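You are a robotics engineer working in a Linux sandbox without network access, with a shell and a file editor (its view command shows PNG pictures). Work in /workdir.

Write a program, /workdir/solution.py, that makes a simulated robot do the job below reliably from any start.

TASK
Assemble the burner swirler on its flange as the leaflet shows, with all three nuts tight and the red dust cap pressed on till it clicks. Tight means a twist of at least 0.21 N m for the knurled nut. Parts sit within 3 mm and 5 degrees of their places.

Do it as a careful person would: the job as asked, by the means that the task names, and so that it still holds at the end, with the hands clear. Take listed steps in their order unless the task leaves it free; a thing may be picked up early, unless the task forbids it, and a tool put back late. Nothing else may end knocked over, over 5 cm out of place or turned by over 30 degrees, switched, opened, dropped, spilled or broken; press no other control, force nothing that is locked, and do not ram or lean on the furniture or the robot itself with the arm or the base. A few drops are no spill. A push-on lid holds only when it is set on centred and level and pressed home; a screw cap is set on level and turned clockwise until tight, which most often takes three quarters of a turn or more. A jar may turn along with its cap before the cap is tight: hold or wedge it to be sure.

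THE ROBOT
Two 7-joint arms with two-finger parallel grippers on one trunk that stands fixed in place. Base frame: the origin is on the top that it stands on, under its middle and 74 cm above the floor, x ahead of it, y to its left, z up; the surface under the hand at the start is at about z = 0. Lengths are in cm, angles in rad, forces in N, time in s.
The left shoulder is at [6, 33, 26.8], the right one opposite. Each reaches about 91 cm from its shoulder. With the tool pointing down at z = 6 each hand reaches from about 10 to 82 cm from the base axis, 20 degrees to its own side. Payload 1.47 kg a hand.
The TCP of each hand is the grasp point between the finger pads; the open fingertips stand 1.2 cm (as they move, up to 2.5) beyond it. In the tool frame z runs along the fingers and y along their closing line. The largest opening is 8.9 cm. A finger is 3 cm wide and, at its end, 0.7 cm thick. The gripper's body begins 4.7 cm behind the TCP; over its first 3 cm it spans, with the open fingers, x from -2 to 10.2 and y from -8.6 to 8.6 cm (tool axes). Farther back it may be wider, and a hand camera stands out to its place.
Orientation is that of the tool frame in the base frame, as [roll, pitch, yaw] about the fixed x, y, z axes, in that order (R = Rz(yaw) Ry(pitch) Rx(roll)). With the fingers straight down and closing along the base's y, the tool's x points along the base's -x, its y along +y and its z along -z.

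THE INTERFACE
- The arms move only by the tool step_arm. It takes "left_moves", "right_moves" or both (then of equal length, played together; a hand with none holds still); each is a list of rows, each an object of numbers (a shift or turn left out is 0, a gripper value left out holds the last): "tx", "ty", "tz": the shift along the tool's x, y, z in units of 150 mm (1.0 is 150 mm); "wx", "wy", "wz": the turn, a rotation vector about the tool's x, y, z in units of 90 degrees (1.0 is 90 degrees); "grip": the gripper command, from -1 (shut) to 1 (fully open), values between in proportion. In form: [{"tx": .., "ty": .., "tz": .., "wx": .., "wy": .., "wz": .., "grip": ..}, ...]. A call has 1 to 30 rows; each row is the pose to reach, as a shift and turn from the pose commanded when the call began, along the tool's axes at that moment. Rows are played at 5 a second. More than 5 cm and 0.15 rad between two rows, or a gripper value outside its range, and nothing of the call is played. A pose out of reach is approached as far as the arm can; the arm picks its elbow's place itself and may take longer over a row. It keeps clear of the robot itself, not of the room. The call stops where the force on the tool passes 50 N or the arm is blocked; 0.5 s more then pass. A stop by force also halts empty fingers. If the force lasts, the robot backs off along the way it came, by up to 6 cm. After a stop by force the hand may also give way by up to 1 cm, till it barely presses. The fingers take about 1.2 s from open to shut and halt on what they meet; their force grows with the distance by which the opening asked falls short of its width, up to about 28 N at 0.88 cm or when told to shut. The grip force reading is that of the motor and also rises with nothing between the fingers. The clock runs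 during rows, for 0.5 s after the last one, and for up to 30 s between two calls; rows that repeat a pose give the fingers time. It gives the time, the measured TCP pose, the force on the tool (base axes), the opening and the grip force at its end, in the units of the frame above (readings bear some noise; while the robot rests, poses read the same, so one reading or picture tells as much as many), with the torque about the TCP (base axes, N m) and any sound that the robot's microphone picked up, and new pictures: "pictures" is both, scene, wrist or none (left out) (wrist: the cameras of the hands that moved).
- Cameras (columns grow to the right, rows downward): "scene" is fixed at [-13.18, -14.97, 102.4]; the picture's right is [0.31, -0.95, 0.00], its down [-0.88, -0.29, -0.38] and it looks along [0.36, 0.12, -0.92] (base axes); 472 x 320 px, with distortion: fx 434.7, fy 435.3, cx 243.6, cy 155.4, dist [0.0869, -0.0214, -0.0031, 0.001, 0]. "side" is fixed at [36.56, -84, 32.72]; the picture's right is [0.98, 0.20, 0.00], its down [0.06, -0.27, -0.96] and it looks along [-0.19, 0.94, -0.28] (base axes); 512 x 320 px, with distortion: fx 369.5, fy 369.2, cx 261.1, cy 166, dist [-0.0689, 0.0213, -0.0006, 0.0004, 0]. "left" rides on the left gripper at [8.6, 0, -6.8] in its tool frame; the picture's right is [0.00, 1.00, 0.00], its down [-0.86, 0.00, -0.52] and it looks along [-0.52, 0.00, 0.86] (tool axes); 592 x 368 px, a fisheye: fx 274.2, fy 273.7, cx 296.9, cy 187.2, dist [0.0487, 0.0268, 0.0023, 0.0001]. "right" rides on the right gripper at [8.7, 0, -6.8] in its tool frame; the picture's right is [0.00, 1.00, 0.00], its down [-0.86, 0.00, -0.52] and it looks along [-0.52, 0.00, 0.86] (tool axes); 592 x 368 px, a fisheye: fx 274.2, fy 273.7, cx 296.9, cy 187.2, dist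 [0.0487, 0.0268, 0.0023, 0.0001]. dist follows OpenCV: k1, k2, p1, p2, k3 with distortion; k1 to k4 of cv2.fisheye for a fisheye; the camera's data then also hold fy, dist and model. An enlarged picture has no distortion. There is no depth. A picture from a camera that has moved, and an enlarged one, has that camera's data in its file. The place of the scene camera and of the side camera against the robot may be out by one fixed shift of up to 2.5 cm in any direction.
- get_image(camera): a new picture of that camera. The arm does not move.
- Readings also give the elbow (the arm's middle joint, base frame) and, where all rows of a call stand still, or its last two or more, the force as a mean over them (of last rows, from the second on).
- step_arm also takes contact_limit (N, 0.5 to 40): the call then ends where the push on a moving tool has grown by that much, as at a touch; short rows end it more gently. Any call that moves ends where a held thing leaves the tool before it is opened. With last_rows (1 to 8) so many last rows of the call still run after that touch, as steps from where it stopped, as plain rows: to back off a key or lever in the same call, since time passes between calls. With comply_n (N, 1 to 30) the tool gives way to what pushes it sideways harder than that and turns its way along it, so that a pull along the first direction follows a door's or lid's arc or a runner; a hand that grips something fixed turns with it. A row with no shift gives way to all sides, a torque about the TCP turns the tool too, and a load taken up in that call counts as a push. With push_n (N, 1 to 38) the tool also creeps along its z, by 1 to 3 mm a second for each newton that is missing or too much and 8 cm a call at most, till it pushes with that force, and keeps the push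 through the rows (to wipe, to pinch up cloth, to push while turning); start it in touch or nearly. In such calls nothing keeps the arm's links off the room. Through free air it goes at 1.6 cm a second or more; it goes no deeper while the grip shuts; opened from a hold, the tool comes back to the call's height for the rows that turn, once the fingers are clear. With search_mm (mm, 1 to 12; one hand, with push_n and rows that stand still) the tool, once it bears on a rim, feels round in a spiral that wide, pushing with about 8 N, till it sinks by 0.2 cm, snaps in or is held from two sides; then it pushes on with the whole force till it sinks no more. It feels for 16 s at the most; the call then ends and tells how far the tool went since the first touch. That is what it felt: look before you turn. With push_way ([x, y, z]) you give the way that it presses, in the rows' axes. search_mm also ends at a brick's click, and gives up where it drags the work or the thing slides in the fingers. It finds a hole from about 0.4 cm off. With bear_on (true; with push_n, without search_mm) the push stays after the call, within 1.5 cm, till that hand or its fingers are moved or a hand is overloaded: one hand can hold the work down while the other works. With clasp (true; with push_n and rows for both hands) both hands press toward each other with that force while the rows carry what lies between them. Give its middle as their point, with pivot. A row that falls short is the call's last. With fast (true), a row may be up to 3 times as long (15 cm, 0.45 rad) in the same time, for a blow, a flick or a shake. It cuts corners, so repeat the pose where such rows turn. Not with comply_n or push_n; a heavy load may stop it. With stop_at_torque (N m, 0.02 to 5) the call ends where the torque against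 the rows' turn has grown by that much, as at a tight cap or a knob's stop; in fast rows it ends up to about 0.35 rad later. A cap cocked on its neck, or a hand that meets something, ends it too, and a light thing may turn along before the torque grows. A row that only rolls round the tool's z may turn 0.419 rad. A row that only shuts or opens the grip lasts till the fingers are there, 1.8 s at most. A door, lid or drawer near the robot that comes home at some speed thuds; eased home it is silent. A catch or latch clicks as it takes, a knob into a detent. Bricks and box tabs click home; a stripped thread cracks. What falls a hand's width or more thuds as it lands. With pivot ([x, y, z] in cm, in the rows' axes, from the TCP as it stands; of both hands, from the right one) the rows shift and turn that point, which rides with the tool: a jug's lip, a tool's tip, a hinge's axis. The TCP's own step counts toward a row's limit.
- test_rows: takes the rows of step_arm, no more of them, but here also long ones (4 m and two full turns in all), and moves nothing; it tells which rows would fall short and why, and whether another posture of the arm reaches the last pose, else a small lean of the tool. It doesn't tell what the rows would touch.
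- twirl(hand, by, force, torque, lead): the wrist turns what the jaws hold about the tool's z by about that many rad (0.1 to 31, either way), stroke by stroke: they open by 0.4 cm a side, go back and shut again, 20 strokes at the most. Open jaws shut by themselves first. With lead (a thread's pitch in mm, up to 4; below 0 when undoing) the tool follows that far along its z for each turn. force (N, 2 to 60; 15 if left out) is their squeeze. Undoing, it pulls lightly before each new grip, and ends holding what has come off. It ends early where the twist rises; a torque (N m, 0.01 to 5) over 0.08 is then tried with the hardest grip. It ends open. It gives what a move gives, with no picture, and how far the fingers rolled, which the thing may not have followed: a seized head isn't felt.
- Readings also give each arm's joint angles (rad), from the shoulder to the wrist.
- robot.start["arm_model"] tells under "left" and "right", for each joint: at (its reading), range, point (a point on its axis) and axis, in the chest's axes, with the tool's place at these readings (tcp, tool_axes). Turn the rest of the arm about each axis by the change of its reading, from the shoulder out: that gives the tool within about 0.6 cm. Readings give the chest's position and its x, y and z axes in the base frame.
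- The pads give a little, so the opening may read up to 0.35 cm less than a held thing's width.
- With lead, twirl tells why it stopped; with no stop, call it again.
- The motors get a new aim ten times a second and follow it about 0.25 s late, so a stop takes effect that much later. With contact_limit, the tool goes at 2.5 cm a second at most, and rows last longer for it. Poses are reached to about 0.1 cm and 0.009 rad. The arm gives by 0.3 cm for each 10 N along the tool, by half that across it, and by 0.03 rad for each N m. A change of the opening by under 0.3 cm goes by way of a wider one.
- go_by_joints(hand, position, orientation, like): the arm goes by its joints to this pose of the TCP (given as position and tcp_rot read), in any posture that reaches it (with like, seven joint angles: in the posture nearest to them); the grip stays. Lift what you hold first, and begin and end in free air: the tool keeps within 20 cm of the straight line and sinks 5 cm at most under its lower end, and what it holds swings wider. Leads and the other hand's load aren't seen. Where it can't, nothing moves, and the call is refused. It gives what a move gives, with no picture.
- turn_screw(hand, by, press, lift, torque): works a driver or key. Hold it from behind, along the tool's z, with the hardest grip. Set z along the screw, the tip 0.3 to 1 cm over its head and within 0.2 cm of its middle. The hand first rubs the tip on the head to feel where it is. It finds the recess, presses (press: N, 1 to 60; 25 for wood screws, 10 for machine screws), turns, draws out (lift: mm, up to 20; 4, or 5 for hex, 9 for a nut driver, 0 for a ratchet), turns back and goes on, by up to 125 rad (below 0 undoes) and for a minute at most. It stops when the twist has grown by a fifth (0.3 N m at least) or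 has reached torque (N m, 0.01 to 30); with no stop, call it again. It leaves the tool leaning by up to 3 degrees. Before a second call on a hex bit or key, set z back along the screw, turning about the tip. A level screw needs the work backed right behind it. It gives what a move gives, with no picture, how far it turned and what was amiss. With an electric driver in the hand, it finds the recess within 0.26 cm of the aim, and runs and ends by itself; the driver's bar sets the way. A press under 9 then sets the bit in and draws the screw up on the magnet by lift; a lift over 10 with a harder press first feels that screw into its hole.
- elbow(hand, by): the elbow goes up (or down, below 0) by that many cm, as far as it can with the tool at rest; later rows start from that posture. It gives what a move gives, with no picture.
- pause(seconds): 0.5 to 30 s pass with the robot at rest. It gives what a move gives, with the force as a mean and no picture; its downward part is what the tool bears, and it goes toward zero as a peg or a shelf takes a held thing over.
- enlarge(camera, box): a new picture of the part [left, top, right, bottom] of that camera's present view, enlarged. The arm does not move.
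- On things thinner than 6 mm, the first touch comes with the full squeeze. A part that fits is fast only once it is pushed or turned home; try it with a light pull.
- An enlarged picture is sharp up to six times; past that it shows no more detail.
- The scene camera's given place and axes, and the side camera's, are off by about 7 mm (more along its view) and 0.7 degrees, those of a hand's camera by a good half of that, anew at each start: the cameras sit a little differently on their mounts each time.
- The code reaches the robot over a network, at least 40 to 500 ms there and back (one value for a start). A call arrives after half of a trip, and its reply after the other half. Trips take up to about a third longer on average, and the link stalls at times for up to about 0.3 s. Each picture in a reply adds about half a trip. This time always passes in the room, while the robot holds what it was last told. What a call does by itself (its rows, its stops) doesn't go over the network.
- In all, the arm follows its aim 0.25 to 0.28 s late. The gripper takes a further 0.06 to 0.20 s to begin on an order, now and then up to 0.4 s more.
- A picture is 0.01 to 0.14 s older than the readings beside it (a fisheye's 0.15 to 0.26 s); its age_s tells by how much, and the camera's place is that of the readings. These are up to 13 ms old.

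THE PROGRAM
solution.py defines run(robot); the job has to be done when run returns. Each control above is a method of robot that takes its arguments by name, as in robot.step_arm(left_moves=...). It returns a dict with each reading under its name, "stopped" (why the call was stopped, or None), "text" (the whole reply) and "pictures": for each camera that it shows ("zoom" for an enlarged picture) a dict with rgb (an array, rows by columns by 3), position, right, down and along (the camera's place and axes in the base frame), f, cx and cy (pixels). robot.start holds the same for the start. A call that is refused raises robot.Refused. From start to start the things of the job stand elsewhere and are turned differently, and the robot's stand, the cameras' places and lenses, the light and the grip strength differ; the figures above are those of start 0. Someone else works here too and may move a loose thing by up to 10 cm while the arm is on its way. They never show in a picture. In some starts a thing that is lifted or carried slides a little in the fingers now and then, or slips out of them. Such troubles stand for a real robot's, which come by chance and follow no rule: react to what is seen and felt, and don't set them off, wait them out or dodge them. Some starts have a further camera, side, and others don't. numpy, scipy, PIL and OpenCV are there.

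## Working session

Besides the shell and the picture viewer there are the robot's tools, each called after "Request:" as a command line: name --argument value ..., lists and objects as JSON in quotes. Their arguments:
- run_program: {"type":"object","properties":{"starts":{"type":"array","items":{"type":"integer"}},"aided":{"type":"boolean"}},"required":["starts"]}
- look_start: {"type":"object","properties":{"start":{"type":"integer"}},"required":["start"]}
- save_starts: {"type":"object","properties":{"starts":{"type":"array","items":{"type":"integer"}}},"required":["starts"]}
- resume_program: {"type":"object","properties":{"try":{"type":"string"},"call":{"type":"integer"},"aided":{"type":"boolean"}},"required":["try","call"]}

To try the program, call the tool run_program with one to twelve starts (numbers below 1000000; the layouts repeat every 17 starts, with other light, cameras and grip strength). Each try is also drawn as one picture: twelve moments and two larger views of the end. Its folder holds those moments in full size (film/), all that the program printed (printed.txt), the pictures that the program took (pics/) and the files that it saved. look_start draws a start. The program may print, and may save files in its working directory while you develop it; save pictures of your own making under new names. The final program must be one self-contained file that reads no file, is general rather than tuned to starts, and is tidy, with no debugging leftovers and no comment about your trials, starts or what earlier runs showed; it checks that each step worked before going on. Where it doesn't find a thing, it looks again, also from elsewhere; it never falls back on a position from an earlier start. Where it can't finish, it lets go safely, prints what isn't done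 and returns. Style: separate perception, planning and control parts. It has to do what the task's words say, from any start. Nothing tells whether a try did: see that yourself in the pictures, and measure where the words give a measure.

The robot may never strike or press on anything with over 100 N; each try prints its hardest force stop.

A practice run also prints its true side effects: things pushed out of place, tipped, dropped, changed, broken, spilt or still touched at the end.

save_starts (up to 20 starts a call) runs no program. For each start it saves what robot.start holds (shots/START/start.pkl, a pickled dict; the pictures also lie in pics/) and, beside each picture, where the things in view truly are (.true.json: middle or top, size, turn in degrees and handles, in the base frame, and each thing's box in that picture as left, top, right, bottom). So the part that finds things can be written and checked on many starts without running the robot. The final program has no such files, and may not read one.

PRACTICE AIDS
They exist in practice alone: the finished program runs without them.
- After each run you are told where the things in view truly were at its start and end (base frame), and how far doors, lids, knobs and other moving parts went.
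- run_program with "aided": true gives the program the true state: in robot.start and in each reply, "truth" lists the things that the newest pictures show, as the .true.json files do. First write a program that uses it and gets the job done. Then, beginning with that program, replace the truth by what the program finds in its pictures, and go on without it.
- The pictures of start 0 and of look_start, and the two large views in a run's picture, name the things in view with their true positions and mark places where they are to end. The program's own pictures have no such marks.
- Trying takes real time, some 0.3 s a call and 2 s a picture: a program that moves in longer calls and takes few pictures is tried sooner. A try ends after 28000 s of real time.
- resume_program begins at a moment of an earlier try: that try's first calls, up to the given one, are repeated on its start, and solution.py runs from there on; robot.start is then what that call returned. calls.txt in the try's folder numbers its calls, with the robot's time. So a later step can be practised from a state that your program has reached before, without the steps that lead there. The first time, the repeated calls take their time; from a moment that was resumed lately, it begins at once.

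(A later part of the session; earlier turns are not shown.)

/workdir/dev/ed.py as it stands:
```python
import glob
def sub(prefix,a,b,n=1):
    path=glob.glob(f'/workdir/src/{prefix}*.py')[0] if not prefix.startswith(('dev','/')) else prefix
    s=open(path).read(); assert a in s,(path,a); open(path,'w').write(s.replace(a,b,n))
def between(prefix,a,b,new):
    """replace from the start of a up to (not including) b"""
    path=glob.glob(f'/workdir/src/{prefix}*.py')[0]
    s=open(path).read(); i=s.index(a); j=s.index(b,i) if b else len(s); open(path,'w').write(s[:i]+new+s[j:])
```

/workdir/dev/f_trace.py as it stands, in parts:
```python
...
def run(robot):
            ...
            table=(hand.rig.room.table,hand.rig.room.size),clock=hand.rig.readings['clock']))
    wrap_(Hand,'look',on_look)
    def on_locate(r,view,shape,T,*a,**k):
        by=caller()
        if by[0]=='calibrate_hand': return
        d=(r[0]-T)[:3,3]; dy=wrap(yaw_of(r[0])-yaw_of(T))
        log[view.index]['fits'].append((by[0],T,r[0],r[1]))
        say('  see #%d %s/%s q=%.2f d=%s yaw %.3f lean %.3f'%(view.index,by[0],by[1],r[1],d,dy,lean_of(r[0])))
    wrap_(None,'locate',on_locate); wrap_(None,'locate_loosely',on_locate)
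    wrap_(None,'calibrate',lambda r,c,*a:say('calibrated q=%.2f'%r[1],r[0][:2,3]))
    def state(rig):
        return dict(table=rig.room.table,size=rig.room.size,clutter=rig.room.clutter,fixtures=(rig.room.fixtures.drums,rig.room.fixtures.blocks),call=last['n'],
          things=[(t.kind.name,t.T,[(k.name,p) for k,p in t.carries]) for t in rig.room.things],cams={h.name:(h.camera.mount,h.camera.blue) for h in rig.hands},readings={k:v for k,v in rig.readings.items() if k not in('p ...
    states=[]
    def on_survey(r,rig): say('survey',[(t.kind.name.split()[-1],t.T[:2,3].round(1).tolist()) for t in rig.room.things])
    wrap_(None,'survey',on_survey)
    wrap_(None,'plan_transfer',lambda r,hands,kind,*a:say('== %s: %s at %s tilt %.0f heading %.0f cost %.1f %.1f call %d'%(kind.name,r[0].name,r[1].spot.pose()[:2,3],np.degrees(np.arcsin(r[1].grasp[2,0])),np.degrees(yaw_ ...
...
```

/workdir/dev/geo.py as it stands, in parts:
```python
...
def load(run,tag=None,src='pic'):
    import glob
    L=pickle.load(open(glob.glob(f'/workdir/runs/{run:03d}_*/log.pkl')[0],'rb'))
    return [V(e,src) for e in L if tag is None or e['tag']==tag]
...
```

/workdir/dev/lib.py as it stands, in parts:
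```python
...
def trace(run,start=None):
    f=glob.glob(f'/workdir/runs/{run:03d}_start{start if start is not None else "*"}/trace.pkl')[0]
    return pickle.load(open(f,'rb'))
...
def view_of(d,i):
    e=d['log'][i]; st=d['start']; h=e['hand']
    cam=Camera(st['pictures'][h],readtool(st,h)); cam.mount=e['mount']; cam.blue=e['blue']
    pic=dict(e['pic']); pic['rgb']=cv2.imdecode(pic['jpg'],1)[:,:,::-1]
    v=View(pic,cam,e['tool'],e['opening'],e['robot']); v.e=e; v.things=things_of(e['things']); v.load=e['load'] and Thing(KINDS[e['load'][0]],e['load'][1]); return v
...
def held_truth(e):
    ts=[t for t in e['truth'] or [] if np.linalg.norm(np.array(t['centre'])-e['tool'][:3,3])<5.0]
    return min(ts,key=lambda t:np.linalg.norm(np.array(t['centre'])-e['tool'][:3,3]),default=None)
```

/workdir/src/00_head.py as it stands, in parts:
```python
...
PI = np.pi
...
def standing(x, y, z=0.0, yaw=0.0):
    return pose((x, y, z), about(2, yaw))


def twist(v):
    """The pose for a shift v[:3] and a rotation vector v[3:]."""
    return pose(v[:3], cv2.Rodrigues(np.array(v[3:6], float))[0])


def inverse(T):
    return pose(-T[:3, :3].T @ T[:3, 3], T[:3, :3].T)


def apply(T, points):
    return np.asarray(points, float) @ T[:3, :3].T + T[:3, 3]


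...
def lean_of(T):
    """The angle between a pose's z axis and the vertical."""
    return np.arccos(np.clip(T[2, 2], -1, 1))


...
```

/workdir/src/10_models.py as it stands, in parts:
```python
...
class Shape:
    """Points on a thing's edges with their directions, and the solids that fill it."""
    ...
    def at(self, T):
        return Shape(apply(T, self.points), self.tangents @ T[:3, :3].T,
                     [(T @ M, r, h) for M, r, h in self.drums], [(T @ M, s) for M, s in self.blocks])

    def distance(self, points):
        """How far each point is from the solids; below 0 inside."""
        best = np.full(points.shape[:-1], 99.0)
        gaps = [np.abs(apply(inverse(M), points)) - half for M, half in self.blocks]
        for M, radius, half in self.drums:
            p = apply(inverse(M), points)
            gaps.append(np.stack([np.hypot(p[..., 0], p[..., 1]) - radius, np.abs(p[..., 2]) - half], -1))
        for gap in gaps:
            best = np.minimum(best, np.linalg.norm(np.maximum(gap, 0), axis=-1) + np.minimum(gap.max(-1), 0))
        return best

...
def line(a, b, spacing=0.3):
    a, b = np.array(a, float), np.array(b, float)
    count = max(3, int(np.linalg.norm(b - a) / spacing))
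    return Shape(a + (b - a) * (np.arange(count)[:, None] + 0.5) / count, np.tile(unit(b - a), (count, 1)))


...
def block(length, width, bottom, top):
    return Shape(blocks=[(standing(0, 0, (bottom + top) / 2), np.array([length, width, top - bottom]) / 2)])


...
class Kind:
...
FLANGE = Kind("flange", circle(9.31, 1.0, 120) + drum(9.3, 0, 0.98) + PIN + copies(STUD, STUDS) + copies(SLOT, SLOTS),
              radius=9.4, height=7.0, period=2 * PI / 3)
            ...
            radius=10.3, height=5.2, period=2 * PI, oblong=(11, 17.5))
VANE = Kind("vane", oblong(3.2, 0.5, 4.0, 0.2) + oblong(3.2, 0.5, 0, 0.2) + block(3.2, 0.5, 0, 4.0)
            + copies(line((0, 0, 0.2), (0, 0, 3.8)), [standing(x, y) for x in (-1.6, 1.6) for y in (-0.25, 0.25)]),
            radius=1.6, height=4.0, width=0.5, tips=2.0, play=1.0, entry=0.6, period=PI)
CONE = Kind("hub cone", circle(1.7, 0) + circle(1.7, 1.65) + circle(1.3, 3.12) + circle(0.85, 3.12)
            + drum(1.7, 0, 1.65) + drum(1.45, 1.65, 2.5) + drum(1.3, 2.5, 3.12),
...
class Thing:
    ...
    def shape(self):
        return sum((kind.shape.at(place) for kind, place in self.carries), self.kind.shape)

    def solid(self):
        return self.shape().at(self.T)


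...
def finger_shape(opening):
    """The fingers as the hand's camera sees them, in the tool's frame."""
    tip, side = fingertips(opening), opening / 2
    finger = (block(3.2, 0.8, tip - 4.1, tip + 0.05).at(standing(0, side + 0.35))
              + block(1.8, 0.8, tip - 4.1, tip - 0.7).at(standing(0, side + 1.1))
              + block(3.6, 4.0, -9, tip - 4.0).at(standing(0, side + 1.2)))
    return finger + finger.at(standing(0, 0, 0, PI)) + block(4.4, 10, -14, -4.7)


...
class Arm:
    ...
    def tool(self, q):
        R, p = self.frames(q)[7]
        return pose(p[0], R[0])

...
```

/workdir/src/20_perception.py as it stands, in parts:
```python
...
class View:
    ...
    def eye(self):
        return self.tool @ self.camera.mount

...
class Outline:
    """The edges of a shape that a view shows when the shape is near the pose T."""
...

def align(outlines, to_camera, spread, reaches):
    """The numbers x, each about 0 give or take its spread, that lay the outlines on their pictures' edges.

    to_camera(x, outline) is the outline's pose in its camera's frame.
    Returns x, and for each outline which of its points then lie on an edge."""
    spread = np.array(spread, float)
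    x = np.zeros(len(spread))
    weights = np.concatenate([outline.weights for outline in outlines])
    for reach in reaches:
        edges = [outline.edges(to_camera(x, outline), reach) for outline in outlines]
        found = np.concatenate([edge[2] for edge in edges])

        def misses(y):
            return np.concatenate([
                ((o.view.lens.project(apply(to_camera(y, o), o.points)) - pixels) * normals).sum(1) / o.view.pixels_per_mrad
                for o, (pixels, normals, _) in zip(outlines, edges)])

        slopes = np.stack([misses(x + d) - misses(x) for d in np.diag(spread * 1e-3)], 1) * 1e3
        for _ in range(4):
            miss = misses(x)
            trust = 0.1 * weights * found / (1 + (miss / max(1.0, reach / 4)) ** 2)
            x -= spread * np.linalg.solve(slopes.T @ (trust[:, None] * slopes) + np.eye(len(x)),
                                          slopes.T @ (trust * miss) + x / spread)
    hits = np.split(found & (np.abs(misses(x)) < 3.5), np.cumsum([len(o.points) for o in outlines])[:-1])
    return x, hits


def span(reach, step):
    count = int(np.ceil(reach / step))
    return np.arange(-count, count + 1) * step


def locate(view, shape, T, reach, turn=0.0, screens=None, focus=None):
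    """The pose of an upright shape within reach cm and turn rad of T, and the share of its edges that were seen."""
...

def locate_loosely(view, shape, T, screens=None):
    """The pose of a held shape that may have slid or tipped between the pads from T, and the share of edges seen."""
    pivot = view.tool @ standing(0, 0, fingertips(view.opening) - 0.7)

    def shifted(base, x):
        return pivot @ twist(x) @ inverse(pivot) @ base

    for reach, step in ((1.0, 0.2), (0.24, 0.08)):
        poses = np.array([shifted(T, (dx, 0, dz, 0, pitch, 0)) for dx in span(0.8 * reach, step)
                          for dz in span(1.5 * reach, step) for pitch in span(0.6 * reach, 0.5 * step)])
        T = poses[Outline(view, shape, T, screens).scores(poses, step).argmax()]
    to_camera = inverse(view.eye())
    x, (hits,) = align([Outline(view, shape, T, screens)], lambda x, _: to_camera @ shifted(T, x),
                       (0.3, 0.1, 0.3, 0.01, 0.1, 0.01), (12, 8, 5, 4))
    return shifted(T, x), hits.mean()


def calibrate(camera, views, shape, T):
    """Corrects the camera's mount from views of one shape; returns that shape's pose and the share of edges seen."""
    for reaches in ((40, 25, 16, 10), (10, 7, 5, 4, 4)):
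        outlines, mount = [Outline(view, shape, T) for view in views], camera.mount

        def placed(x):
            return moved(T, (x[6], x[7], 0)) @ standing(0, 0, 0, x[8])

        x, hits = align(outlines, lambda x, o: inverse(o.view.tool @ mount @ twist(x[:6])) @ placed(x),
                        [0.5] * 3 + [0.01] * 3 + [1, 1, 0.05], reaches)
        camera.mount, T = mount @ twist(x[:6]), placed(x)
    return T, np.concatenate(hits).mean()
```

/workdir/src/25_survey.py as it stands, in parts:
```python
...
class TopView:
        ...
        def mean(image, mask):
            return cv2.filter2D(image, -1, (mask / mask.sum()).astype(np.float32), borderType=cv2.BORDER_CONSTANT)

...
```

View /workdir/tmp/a.png

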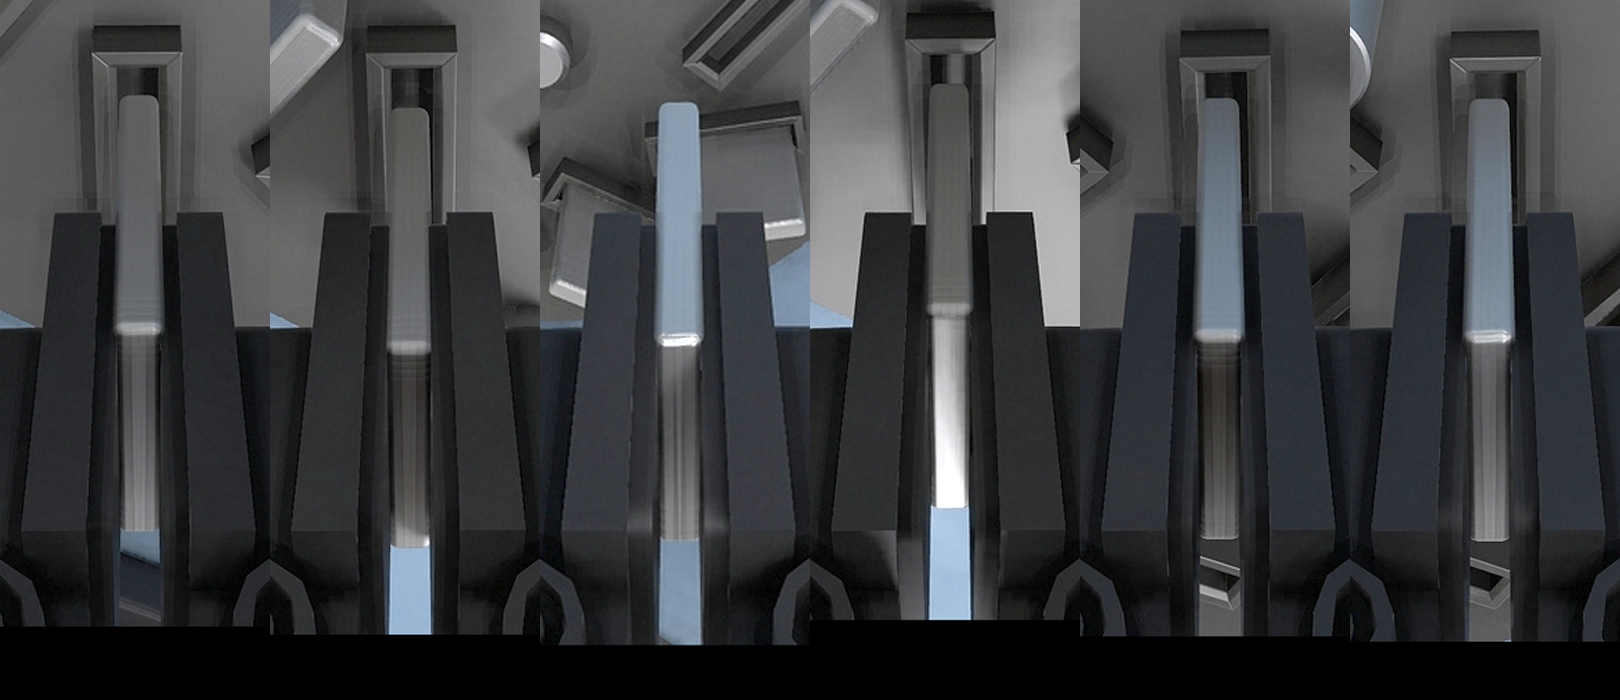

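```bash
cd /workdir/dev && python3 - <<'E'
from ed import *
between('10','VANE = Kind','CONE = Kind','''VANE_END = (line((1.54, -0.17, 4), (1.54, 0.17, 4), 0.03) + line((1.57, -0.17, 0), (1.57, 0.17, 0), 0.03)
            + line((-1.5, 0.24, 4), (1.5, 0.24, 4), 0.4) + line((-1.5, 0.25, 0), (1.5, 0.25, 0), 0.4)
            + line((1.58, 0.24, 0.2), (1.58, 0.24, 3.8), 0.4) + line((1.58, -0.24, 0.2), (1.58, -0.24, 3.8), 0.4))
VANE = Kind("vane", VANE_END + VANE_END.at(standing(0, 0, 0, PI)) + block(3.1, 0.48, 0, 4.0),
            radius=1.6, height=4.0, width=0.5, tips=2.0, play=1.0, entry=0.6, period=PI)
''')
between('10','    finger = (block(3.2','    return finger +','''    finger = (block(3.2, 0.7, tip - 4.1, tip + 0.05).at(standing(0, side + 0.42))
              + block(1.8, 0.8, tip - 4.1, tip - 0.7).at(standing(0, side + 1.1))
              + block(3.6, 3.1, -9, tip - 4.0).at(standing(0, side + 1.65)))
''')
sub('10','''    def distance(self, points):
        """How far each point is from the solids''','''    def solids(self):
        return Shape(drums=self.drums, blocks=self.blocks)

    def distance(self, points):
        """How far each point is from the solids''')
sub('10','''        return sum((kind.shape.at(place) for kind, place in self.carries), self.kind.shape)
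''','''        """Vanes have play in the flange's slots, so their edges say little about where it is."""
        return sum(((kind.shape.solids() if (self.kind, kind) == (FLANGE, VANE) else kind.shape).at(place)
                    for kind, place in self.carries), self.kind.shape)
''')
sub('20','def align(outlines, to_camera, spread, reaches):','def align(outlines, to_camera, spread, reaches, start=0.0):')
sub('20','    x = np.zeros(len(spread))','    x = np.zeros(len(spread)) + start')
between('20','def locate_loosely(','def calibrate(','''def locate_freely(view, shape, T, heights, screens=None):
    """Like locate, for a part that may also have tipped, and be higher than at T by anything within heights."""
    across = view.tool[:3, 1]
    pivot = standing(*apply(T, shape.points).mean(0), np.arctan2(-across[0], across[1]))
    spread = np.array([0.06, 0.06, 0.5, 0.03, 0.05, 0.02])

    def placed(x):
        return pivot @ twist(x) @ inverse(pivot) @ T

    grid = np.array([(dx, 0, dz, 0, pitch, 0) for dx in span(0.4, 0.1) for dz in np.arange(*heights, 0.1)
                     for pitch in span(0.3, 0.05)])
    scores = Outline(view, shape, T, screens).scores(np.array([placed(x) for x in grid]), 0.1)
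    start = grid[(scores / max(scores.max(), 0.01) - 0.02 * np.linalg.norm(grid / spread, axis=1)).argmax()]
    to_camera = inverse(view.eye())
    x, (hits,) = align([Outline(view, shape, placed(start), screens)], lambda x, _: to_camera @ placed(x),
                       spread, (9, 7, 5, 4), start)
    return placed(x), hits.mean()


''')
sub('/workdir/dev/f_trace.py','locate_loosely','locate_freely')
E
cat > t5.py <<'E'
from lib import *
def intool(v,T,k):
    M=inverse(v.tool)@T; c=apply(M,[0,0,k.height/2]); return 'x %.2f y %.2f z %.2f pitch %.3f'%(*c,M[0,2])
for run in (21,22):
  d=trace(run)
  for i,e in enumerate(d['log']):
    if e['load'] and e['by'][0]=='line_up':
        v=view_of(d,i); k=v.load.kind; t=held_truth(e)
        if d['log'][i-1]['load'] is None: T0=v.load.T
        T,q=locate_freely(v,k.shape,v.tool@T0,(-1.6,.45)); T2,q2=locate(v,k.shape,v.tool@T0,0.14,.01)
        print(i,'true',apply(inverse(e['tool']),t['centre']),'| prior',intool(v,v.tool@T0,k),'| free',intool(v,T,k),'q %.2f'%q,'| level',intool(v,T2,k)[:14],'q %.2f'%q2)
    if e['by'][0]=='check_seated':
        v=view_of(d,i); T0=e['fits'][0][1]; F=v.things[0]; F.carries.pop()
        T,q=locate_freely(v,VANE.shape,T0,(-.3,1.25),F.solid()); print('    seated',(T-T0)[:3,3],'lean %.3f q %.2f'%(lean_of(T),q))
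E
python3 t5.py
```

```text
29 true [0.02 0.04 2.51] | prior x 0.07 y 0.00 z 2.55 pitch 0.002 | free x 0.00 y 0.01 z 2.52 pitch -0.009 q 0.96 | level x -0.04 y 0.00 q 0.99
30 true [-0.04 -0.02  2.55] | prior x 0.07 y 0.00 z 2.55 pitch 0.002 | free x -0.00 y 0.01 z 2.51 pitch -0.006 q 0.97 | level x -0.05 y 0.01 q 0.99
    seated [-0.07  0.07  0.1 ] lean 0.055 q 1.00
34 true [ 0.07 -0.02  2.45] | prior x -0.00 y 0.00 z 2.50 pitch -0.002 | free x -0.00 y -0.00 z 2.47 pitch -0.003 q 0.99 | level x -0.04 y -0.0 q 0.99
35 true [ 0.08 -0.01  2.47] | prior x -0.00 y 0.00 z 2.50 pitch -0.002 | free x 0.01 y 0.00 z 2.27 pitch 0.052 q 0.75 | level x -0.03 y -0.0 q 1.00
29 true [-0.02 -0.05  2.59] | prior x 0.01 y -0.00 z 2.57 pitch 0.002 | free x -0.04 y 0.02 z 2.56 pitch -0.003 q 0.97 | level x -0.05 y 0.02 q 0.97
30 true [ 0.03 -0.01  2.52] | prior x 0.01 y -0.00 z 2.57 pitch 0.002 | free x 0.02 y 0.02 z 2.39 pitch 0.034 q 0.76 | level x -0.05 y 0.03 q 0.94
    seated [-0.01  0.02  0.13] lean 0.015 q 1.00
34 true [ 0.05 -0.01  2.44] | prior x 0.03 y -0.00 z 2.42 pitch 0.002 | free x -0.02 y 0.04 z 2.45 pitch -0.003 q 0.97 | level x -0.00 y 0.03 q 0.96
35 true [0.09 0.04 2.36] | prior x 0.03 y -0.00 z 2.42 pitch 0.002 | free x -0.02 y 0.03 z 2.45 pitch -0.003 q 0.97 | level x 0.00 y 0.02  q 0.97
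    seated [-0.04  0.05 -0.02] lean 0.031 q 1.00
39 true [ 0.08 -0.02  2.4 ] | prior x 0.03 y 0.00 z 2.47 pitch 0.000 | free x -0.04 y 0.04 z 2.51 pitch -0.010 q 0.95 | level x -0.03 y 0.03 q 0.95
40 true [0.   0.03 2.43] | prior x 0.03 y 0.00 z 2.47 pitch 0.000 | free x -0.03 y 0.03 z 2.48 pitch -0.007 q 0.97 | level x -0.03 y 0.03 q 0.90
    seated [-0.08  0.07 -0.02] lean 0.062 q 1.00
44 true [-0.16  0.01  2.45] | prior x -0.02 y -0.00 z 2.44 pitch -0.002 | free x -0.06 y 0.04 z 2.39 pitch -0.017 q 0.77 | level x -0.16 y 0.03 q 0.95
45 true [-0.06  0.02  2.43] | prior x -0.02 y -0.00 z 2.44 pitch -0.002 | free x -0.05 y 0.03 z 2.39 pitch -0.019 q 0.80 | level x -0.15 y 0.05 q 0.92
    seated [-0.06  0.05  0.04] lean 0.036 q 1.00
49 true [-0.08 -0.01  2.49] | prior x 0.05 y -0.00 z 2.49 pitch -0.000 | free x 0.05 y 0.03 z 2.43 pitch -0.028 q 0.81 | level x -0.03 y 0.03 q 0.77
50 true [-0.06 -0.02  2.5 ] | prior x 0.05 y -0.00 z 2.49 pitch 0.000 | free x 0.01 y 0.02 z 2.42 pitch -0.016 q 0.80 | level x -0.12 y 0.02 q 0.96
    seated [-0.27 -0.31  0.06] lean 0.206 q 0.72
54 true [-0.04 -0.03  2.8 ] | prior x -0.00 y 0.00 z 2.51 pitch 0.000 | free x -0.07 y 0.02 z 2.89 pitch -0.003 q 0.96 | level x 0.17 y 0.02  q 0.85
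55 true [-0.04 -0.08  2.81] | prior x -0.00 y 0.00 z 2.51 pitch 0.000 | free x -0.04 y 0.04 z 2.88 pitch 0.026 q 0.96 | level x 0.20 y 0.03  q 0.81
```

```bash
cd /workdir/dev && python3 - <<'E'
from ed import *
between('10','VANE_END = ','CONE = Kind','''VANE_END = (line((1.53, -0.17, 4), (1.53, 0.17, 4), 0.04) + line((1.6, -0.17, 3.92), (1.6, 0.17, 3.92), 0.08)
            + line((1.57, -0.17, 0), (1.57, 0.17, 0), 0.03)
            + line((-1.5, 0.24, 4), (1.5, 0.24, 4), 0.4) + line((-1.5, 0.25, 0), (1.5, 0.25, 0), 0.4)
            + line((1.58, 0.24, 0.2), (1.58, 0.24, 3.8), 0.4) + line((1.58, -0.24, 0.2), (1.58, -0.24, 3.8), 0.4))
VANE = Kind("vane", VANE_END + VANE_END.at(standing(0, 0, 0, PI)) + block(3.08, 0.48, 0, 4.0),
            radius=1.6, height=4.0, width=0.5, tips=2.0, play=1.0, entry=0.6, period=PI)
''')
between('20','    start = grid[(scores','def calibrate(','''    merits = scores / max(scores.max(), 0.01) - 0.02 * np.linalg.norm(grid / spread, axis=1)
    to_camera, fits = inverse(view.eye()), []
    for start in (np.zeros(6), *grid[np.argsort(-merits)[:4]]):
        x, (hits,) = align([Outline(view, shape, placed(start), screens)], lambda x, _: to_camera @ placed(x),
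                           spread, (12, 8, 5, 4), start)
        fits.append((hits.mean() - 0.03 * np.linalg.norm(x / spread), placed(x), hits.mean()))
    return max(fits, key=lambda fit: fit[0])[1:]


''')
sub('20','spread = np.array([0.06, 0.06, 0.5, 0.03, 0.05, 0.02])','spread = np.array([0.06, 0.06, 0.5, 0.03, 0.03, 0.02])')
E
python3 t5.py | cut -c1-28,66-
```

```text
29 true [0.02 0.04 2.51] | p | free x -0.00 y 0.01 z 2.51 pitch -0.001 q 0.96 | level x -0.04 y 0.00 q 0.99
30 true [-0.04 -0.02  2.55] 002 | free x 0.01 y 0.01 z 2.49 pitch -0.001 q 0.97 | level x -0.05 y -0.0 q 0.96
    seated [-0.01  0.    0.0
34 true [ 0.07 -0.02  2.45] 0.002 | free x 0.00 y -0.00 z 2.46 pitch 0.001 q 0.97 | level x -0.03 y -0.0 q 0.99
35 true [ 0.08 -0.01  2.47] 0.002 | free x -0.00 y 0.00 z 2.48 pitch -0.001 q 1.00 | level x -0.02 y -0.0 q 0.99
29 true [-0.02 -0.05  2.59] .002 | free x -0.02 y 0.02 z 2.55 pitch 0.002 q 0.99 | level x -0.05 y 0.02 q 0.97
30 true [ 0.03 -0.01  2.52] .002 | free x -0.04 y 0.03 z 2.57 pitch 0.000 q 0.96 | level x -0.04 y 0.03 q 0.96
    seated [-0.01  0.01  0.1
34 true [ 0.05 -0.01  2.44] .002 | free x -0.01 y 0.03 z 2.44 pitch 0.002 q 0.97 | level x 0.00 y 0.03  q 0.96
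35 true [0.09 0.04 2.36] | p2 | free x -0.00 y 0.03 z 2.43 pitch 0.002 q 0.97 | level x 0.01 y 0.03  q 0.96
    seated [-0.04  0.02 -0.0
39 true [ 0.08 -0.02  2.4 ] 000 | free x -0.04 y 0.04 z 2.49 pitch -0.003 q 0.96 | level x -0.02 y 0.03 q 0.94
40 true [0.   0.03 2.43] | p | free x -0.01 y 0.03 z 2.46 pitch -0.002 q 0.97 | level x -0.02 y 0.03 q 0.90
    seated [-0.03 -0.   -0.1
44 true [-0.16  0.01  2.45] -0.002 | free x -0.09 y 0.04 z 2.39 pitch -0.006 q 0.95 | level x -0.15 y 0.03 q 0.95
45 true [-0.06  0.02  2.43] -0.002 | free x -0.08 y 0.04 z 2.39 pitch -0.006 q 0.95 | level x -0.15 y 0.04 q 0.97
    seated [-0.    0.01  0.0
49 true [-0.08 -0.01  2.49] 0.000 | free x 0.04 y 0.03 z 2.31 pitch 0.016 q 0.85 | level x -0.10 y 0.03 q 0.94
50 true [-0.06 -0.02  2.5 ] .000 | free x -0.01 y 0.03 z 2.40 pitch 0.003 q 0.90 | level x -0.12 y 0.02 q 0.94
    seated [ 0.01 -0.01  0.1
54 true [-0.04 -0.03  2.8 ] .000 | free x -0.06 y 0.02 z 2.87 pitch 0.002 q 0.99 | level x 0.17 y 0.02  q 0.78
55 true [-0.04 -0.08  2.81] .000 | free x -0.02 y 0.04 z 2.86 pitch 0.029 q 0.96 | level x 0.17 y 0.03  q 0.76
```

```bash
cd /workdir/dev && python3 - <<'E'
from ed import *
sub('20','''def locate_freely(view, shape, T, heights, screens=None):
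    """Like locate, for a part that may also have tipped, and be higher than at T by anything within heights."""''','''def locate_freely(view, shape, T, heights, play, screens=None):
    """Like locate, for a part whose height may be off T's by anything within heights.

    It is expected to have shifted level by about play cm, and to have tipped by half as many rad."""''')
sub('20','spread = np.array([0.06, 0.06, 0.5, 0.03, 0.03, 0.02])','spread = np.array([play, play, 0.5, play / 2, play / 2, 0.02])')
s=open('t5.py').read().replace('(-1.6,.45))','(-1.6,.45),.05)').replace('(-.3,1.25),','(-.3,1.25),.15,'); open('t5.py','w').write(s)
E
python3 t5.py | grep seated
```

```text
    seated [-0.03  0.02  0.07] lean 0.029 q 1.00
    seated [-0.    0.    0.17] lean 0.016 q 1.00
    seated [-0.04  0.06  0.01] lean 0.036 q 1.00
    seated [-0.06  0.04 -0.13] lean 0.024 q 1.00
    seated [0.   0.   0.03] lean 0.010 q 1.00
    seated [-0.46 -0.52  0.28] lean 0.273 q 1.00
```

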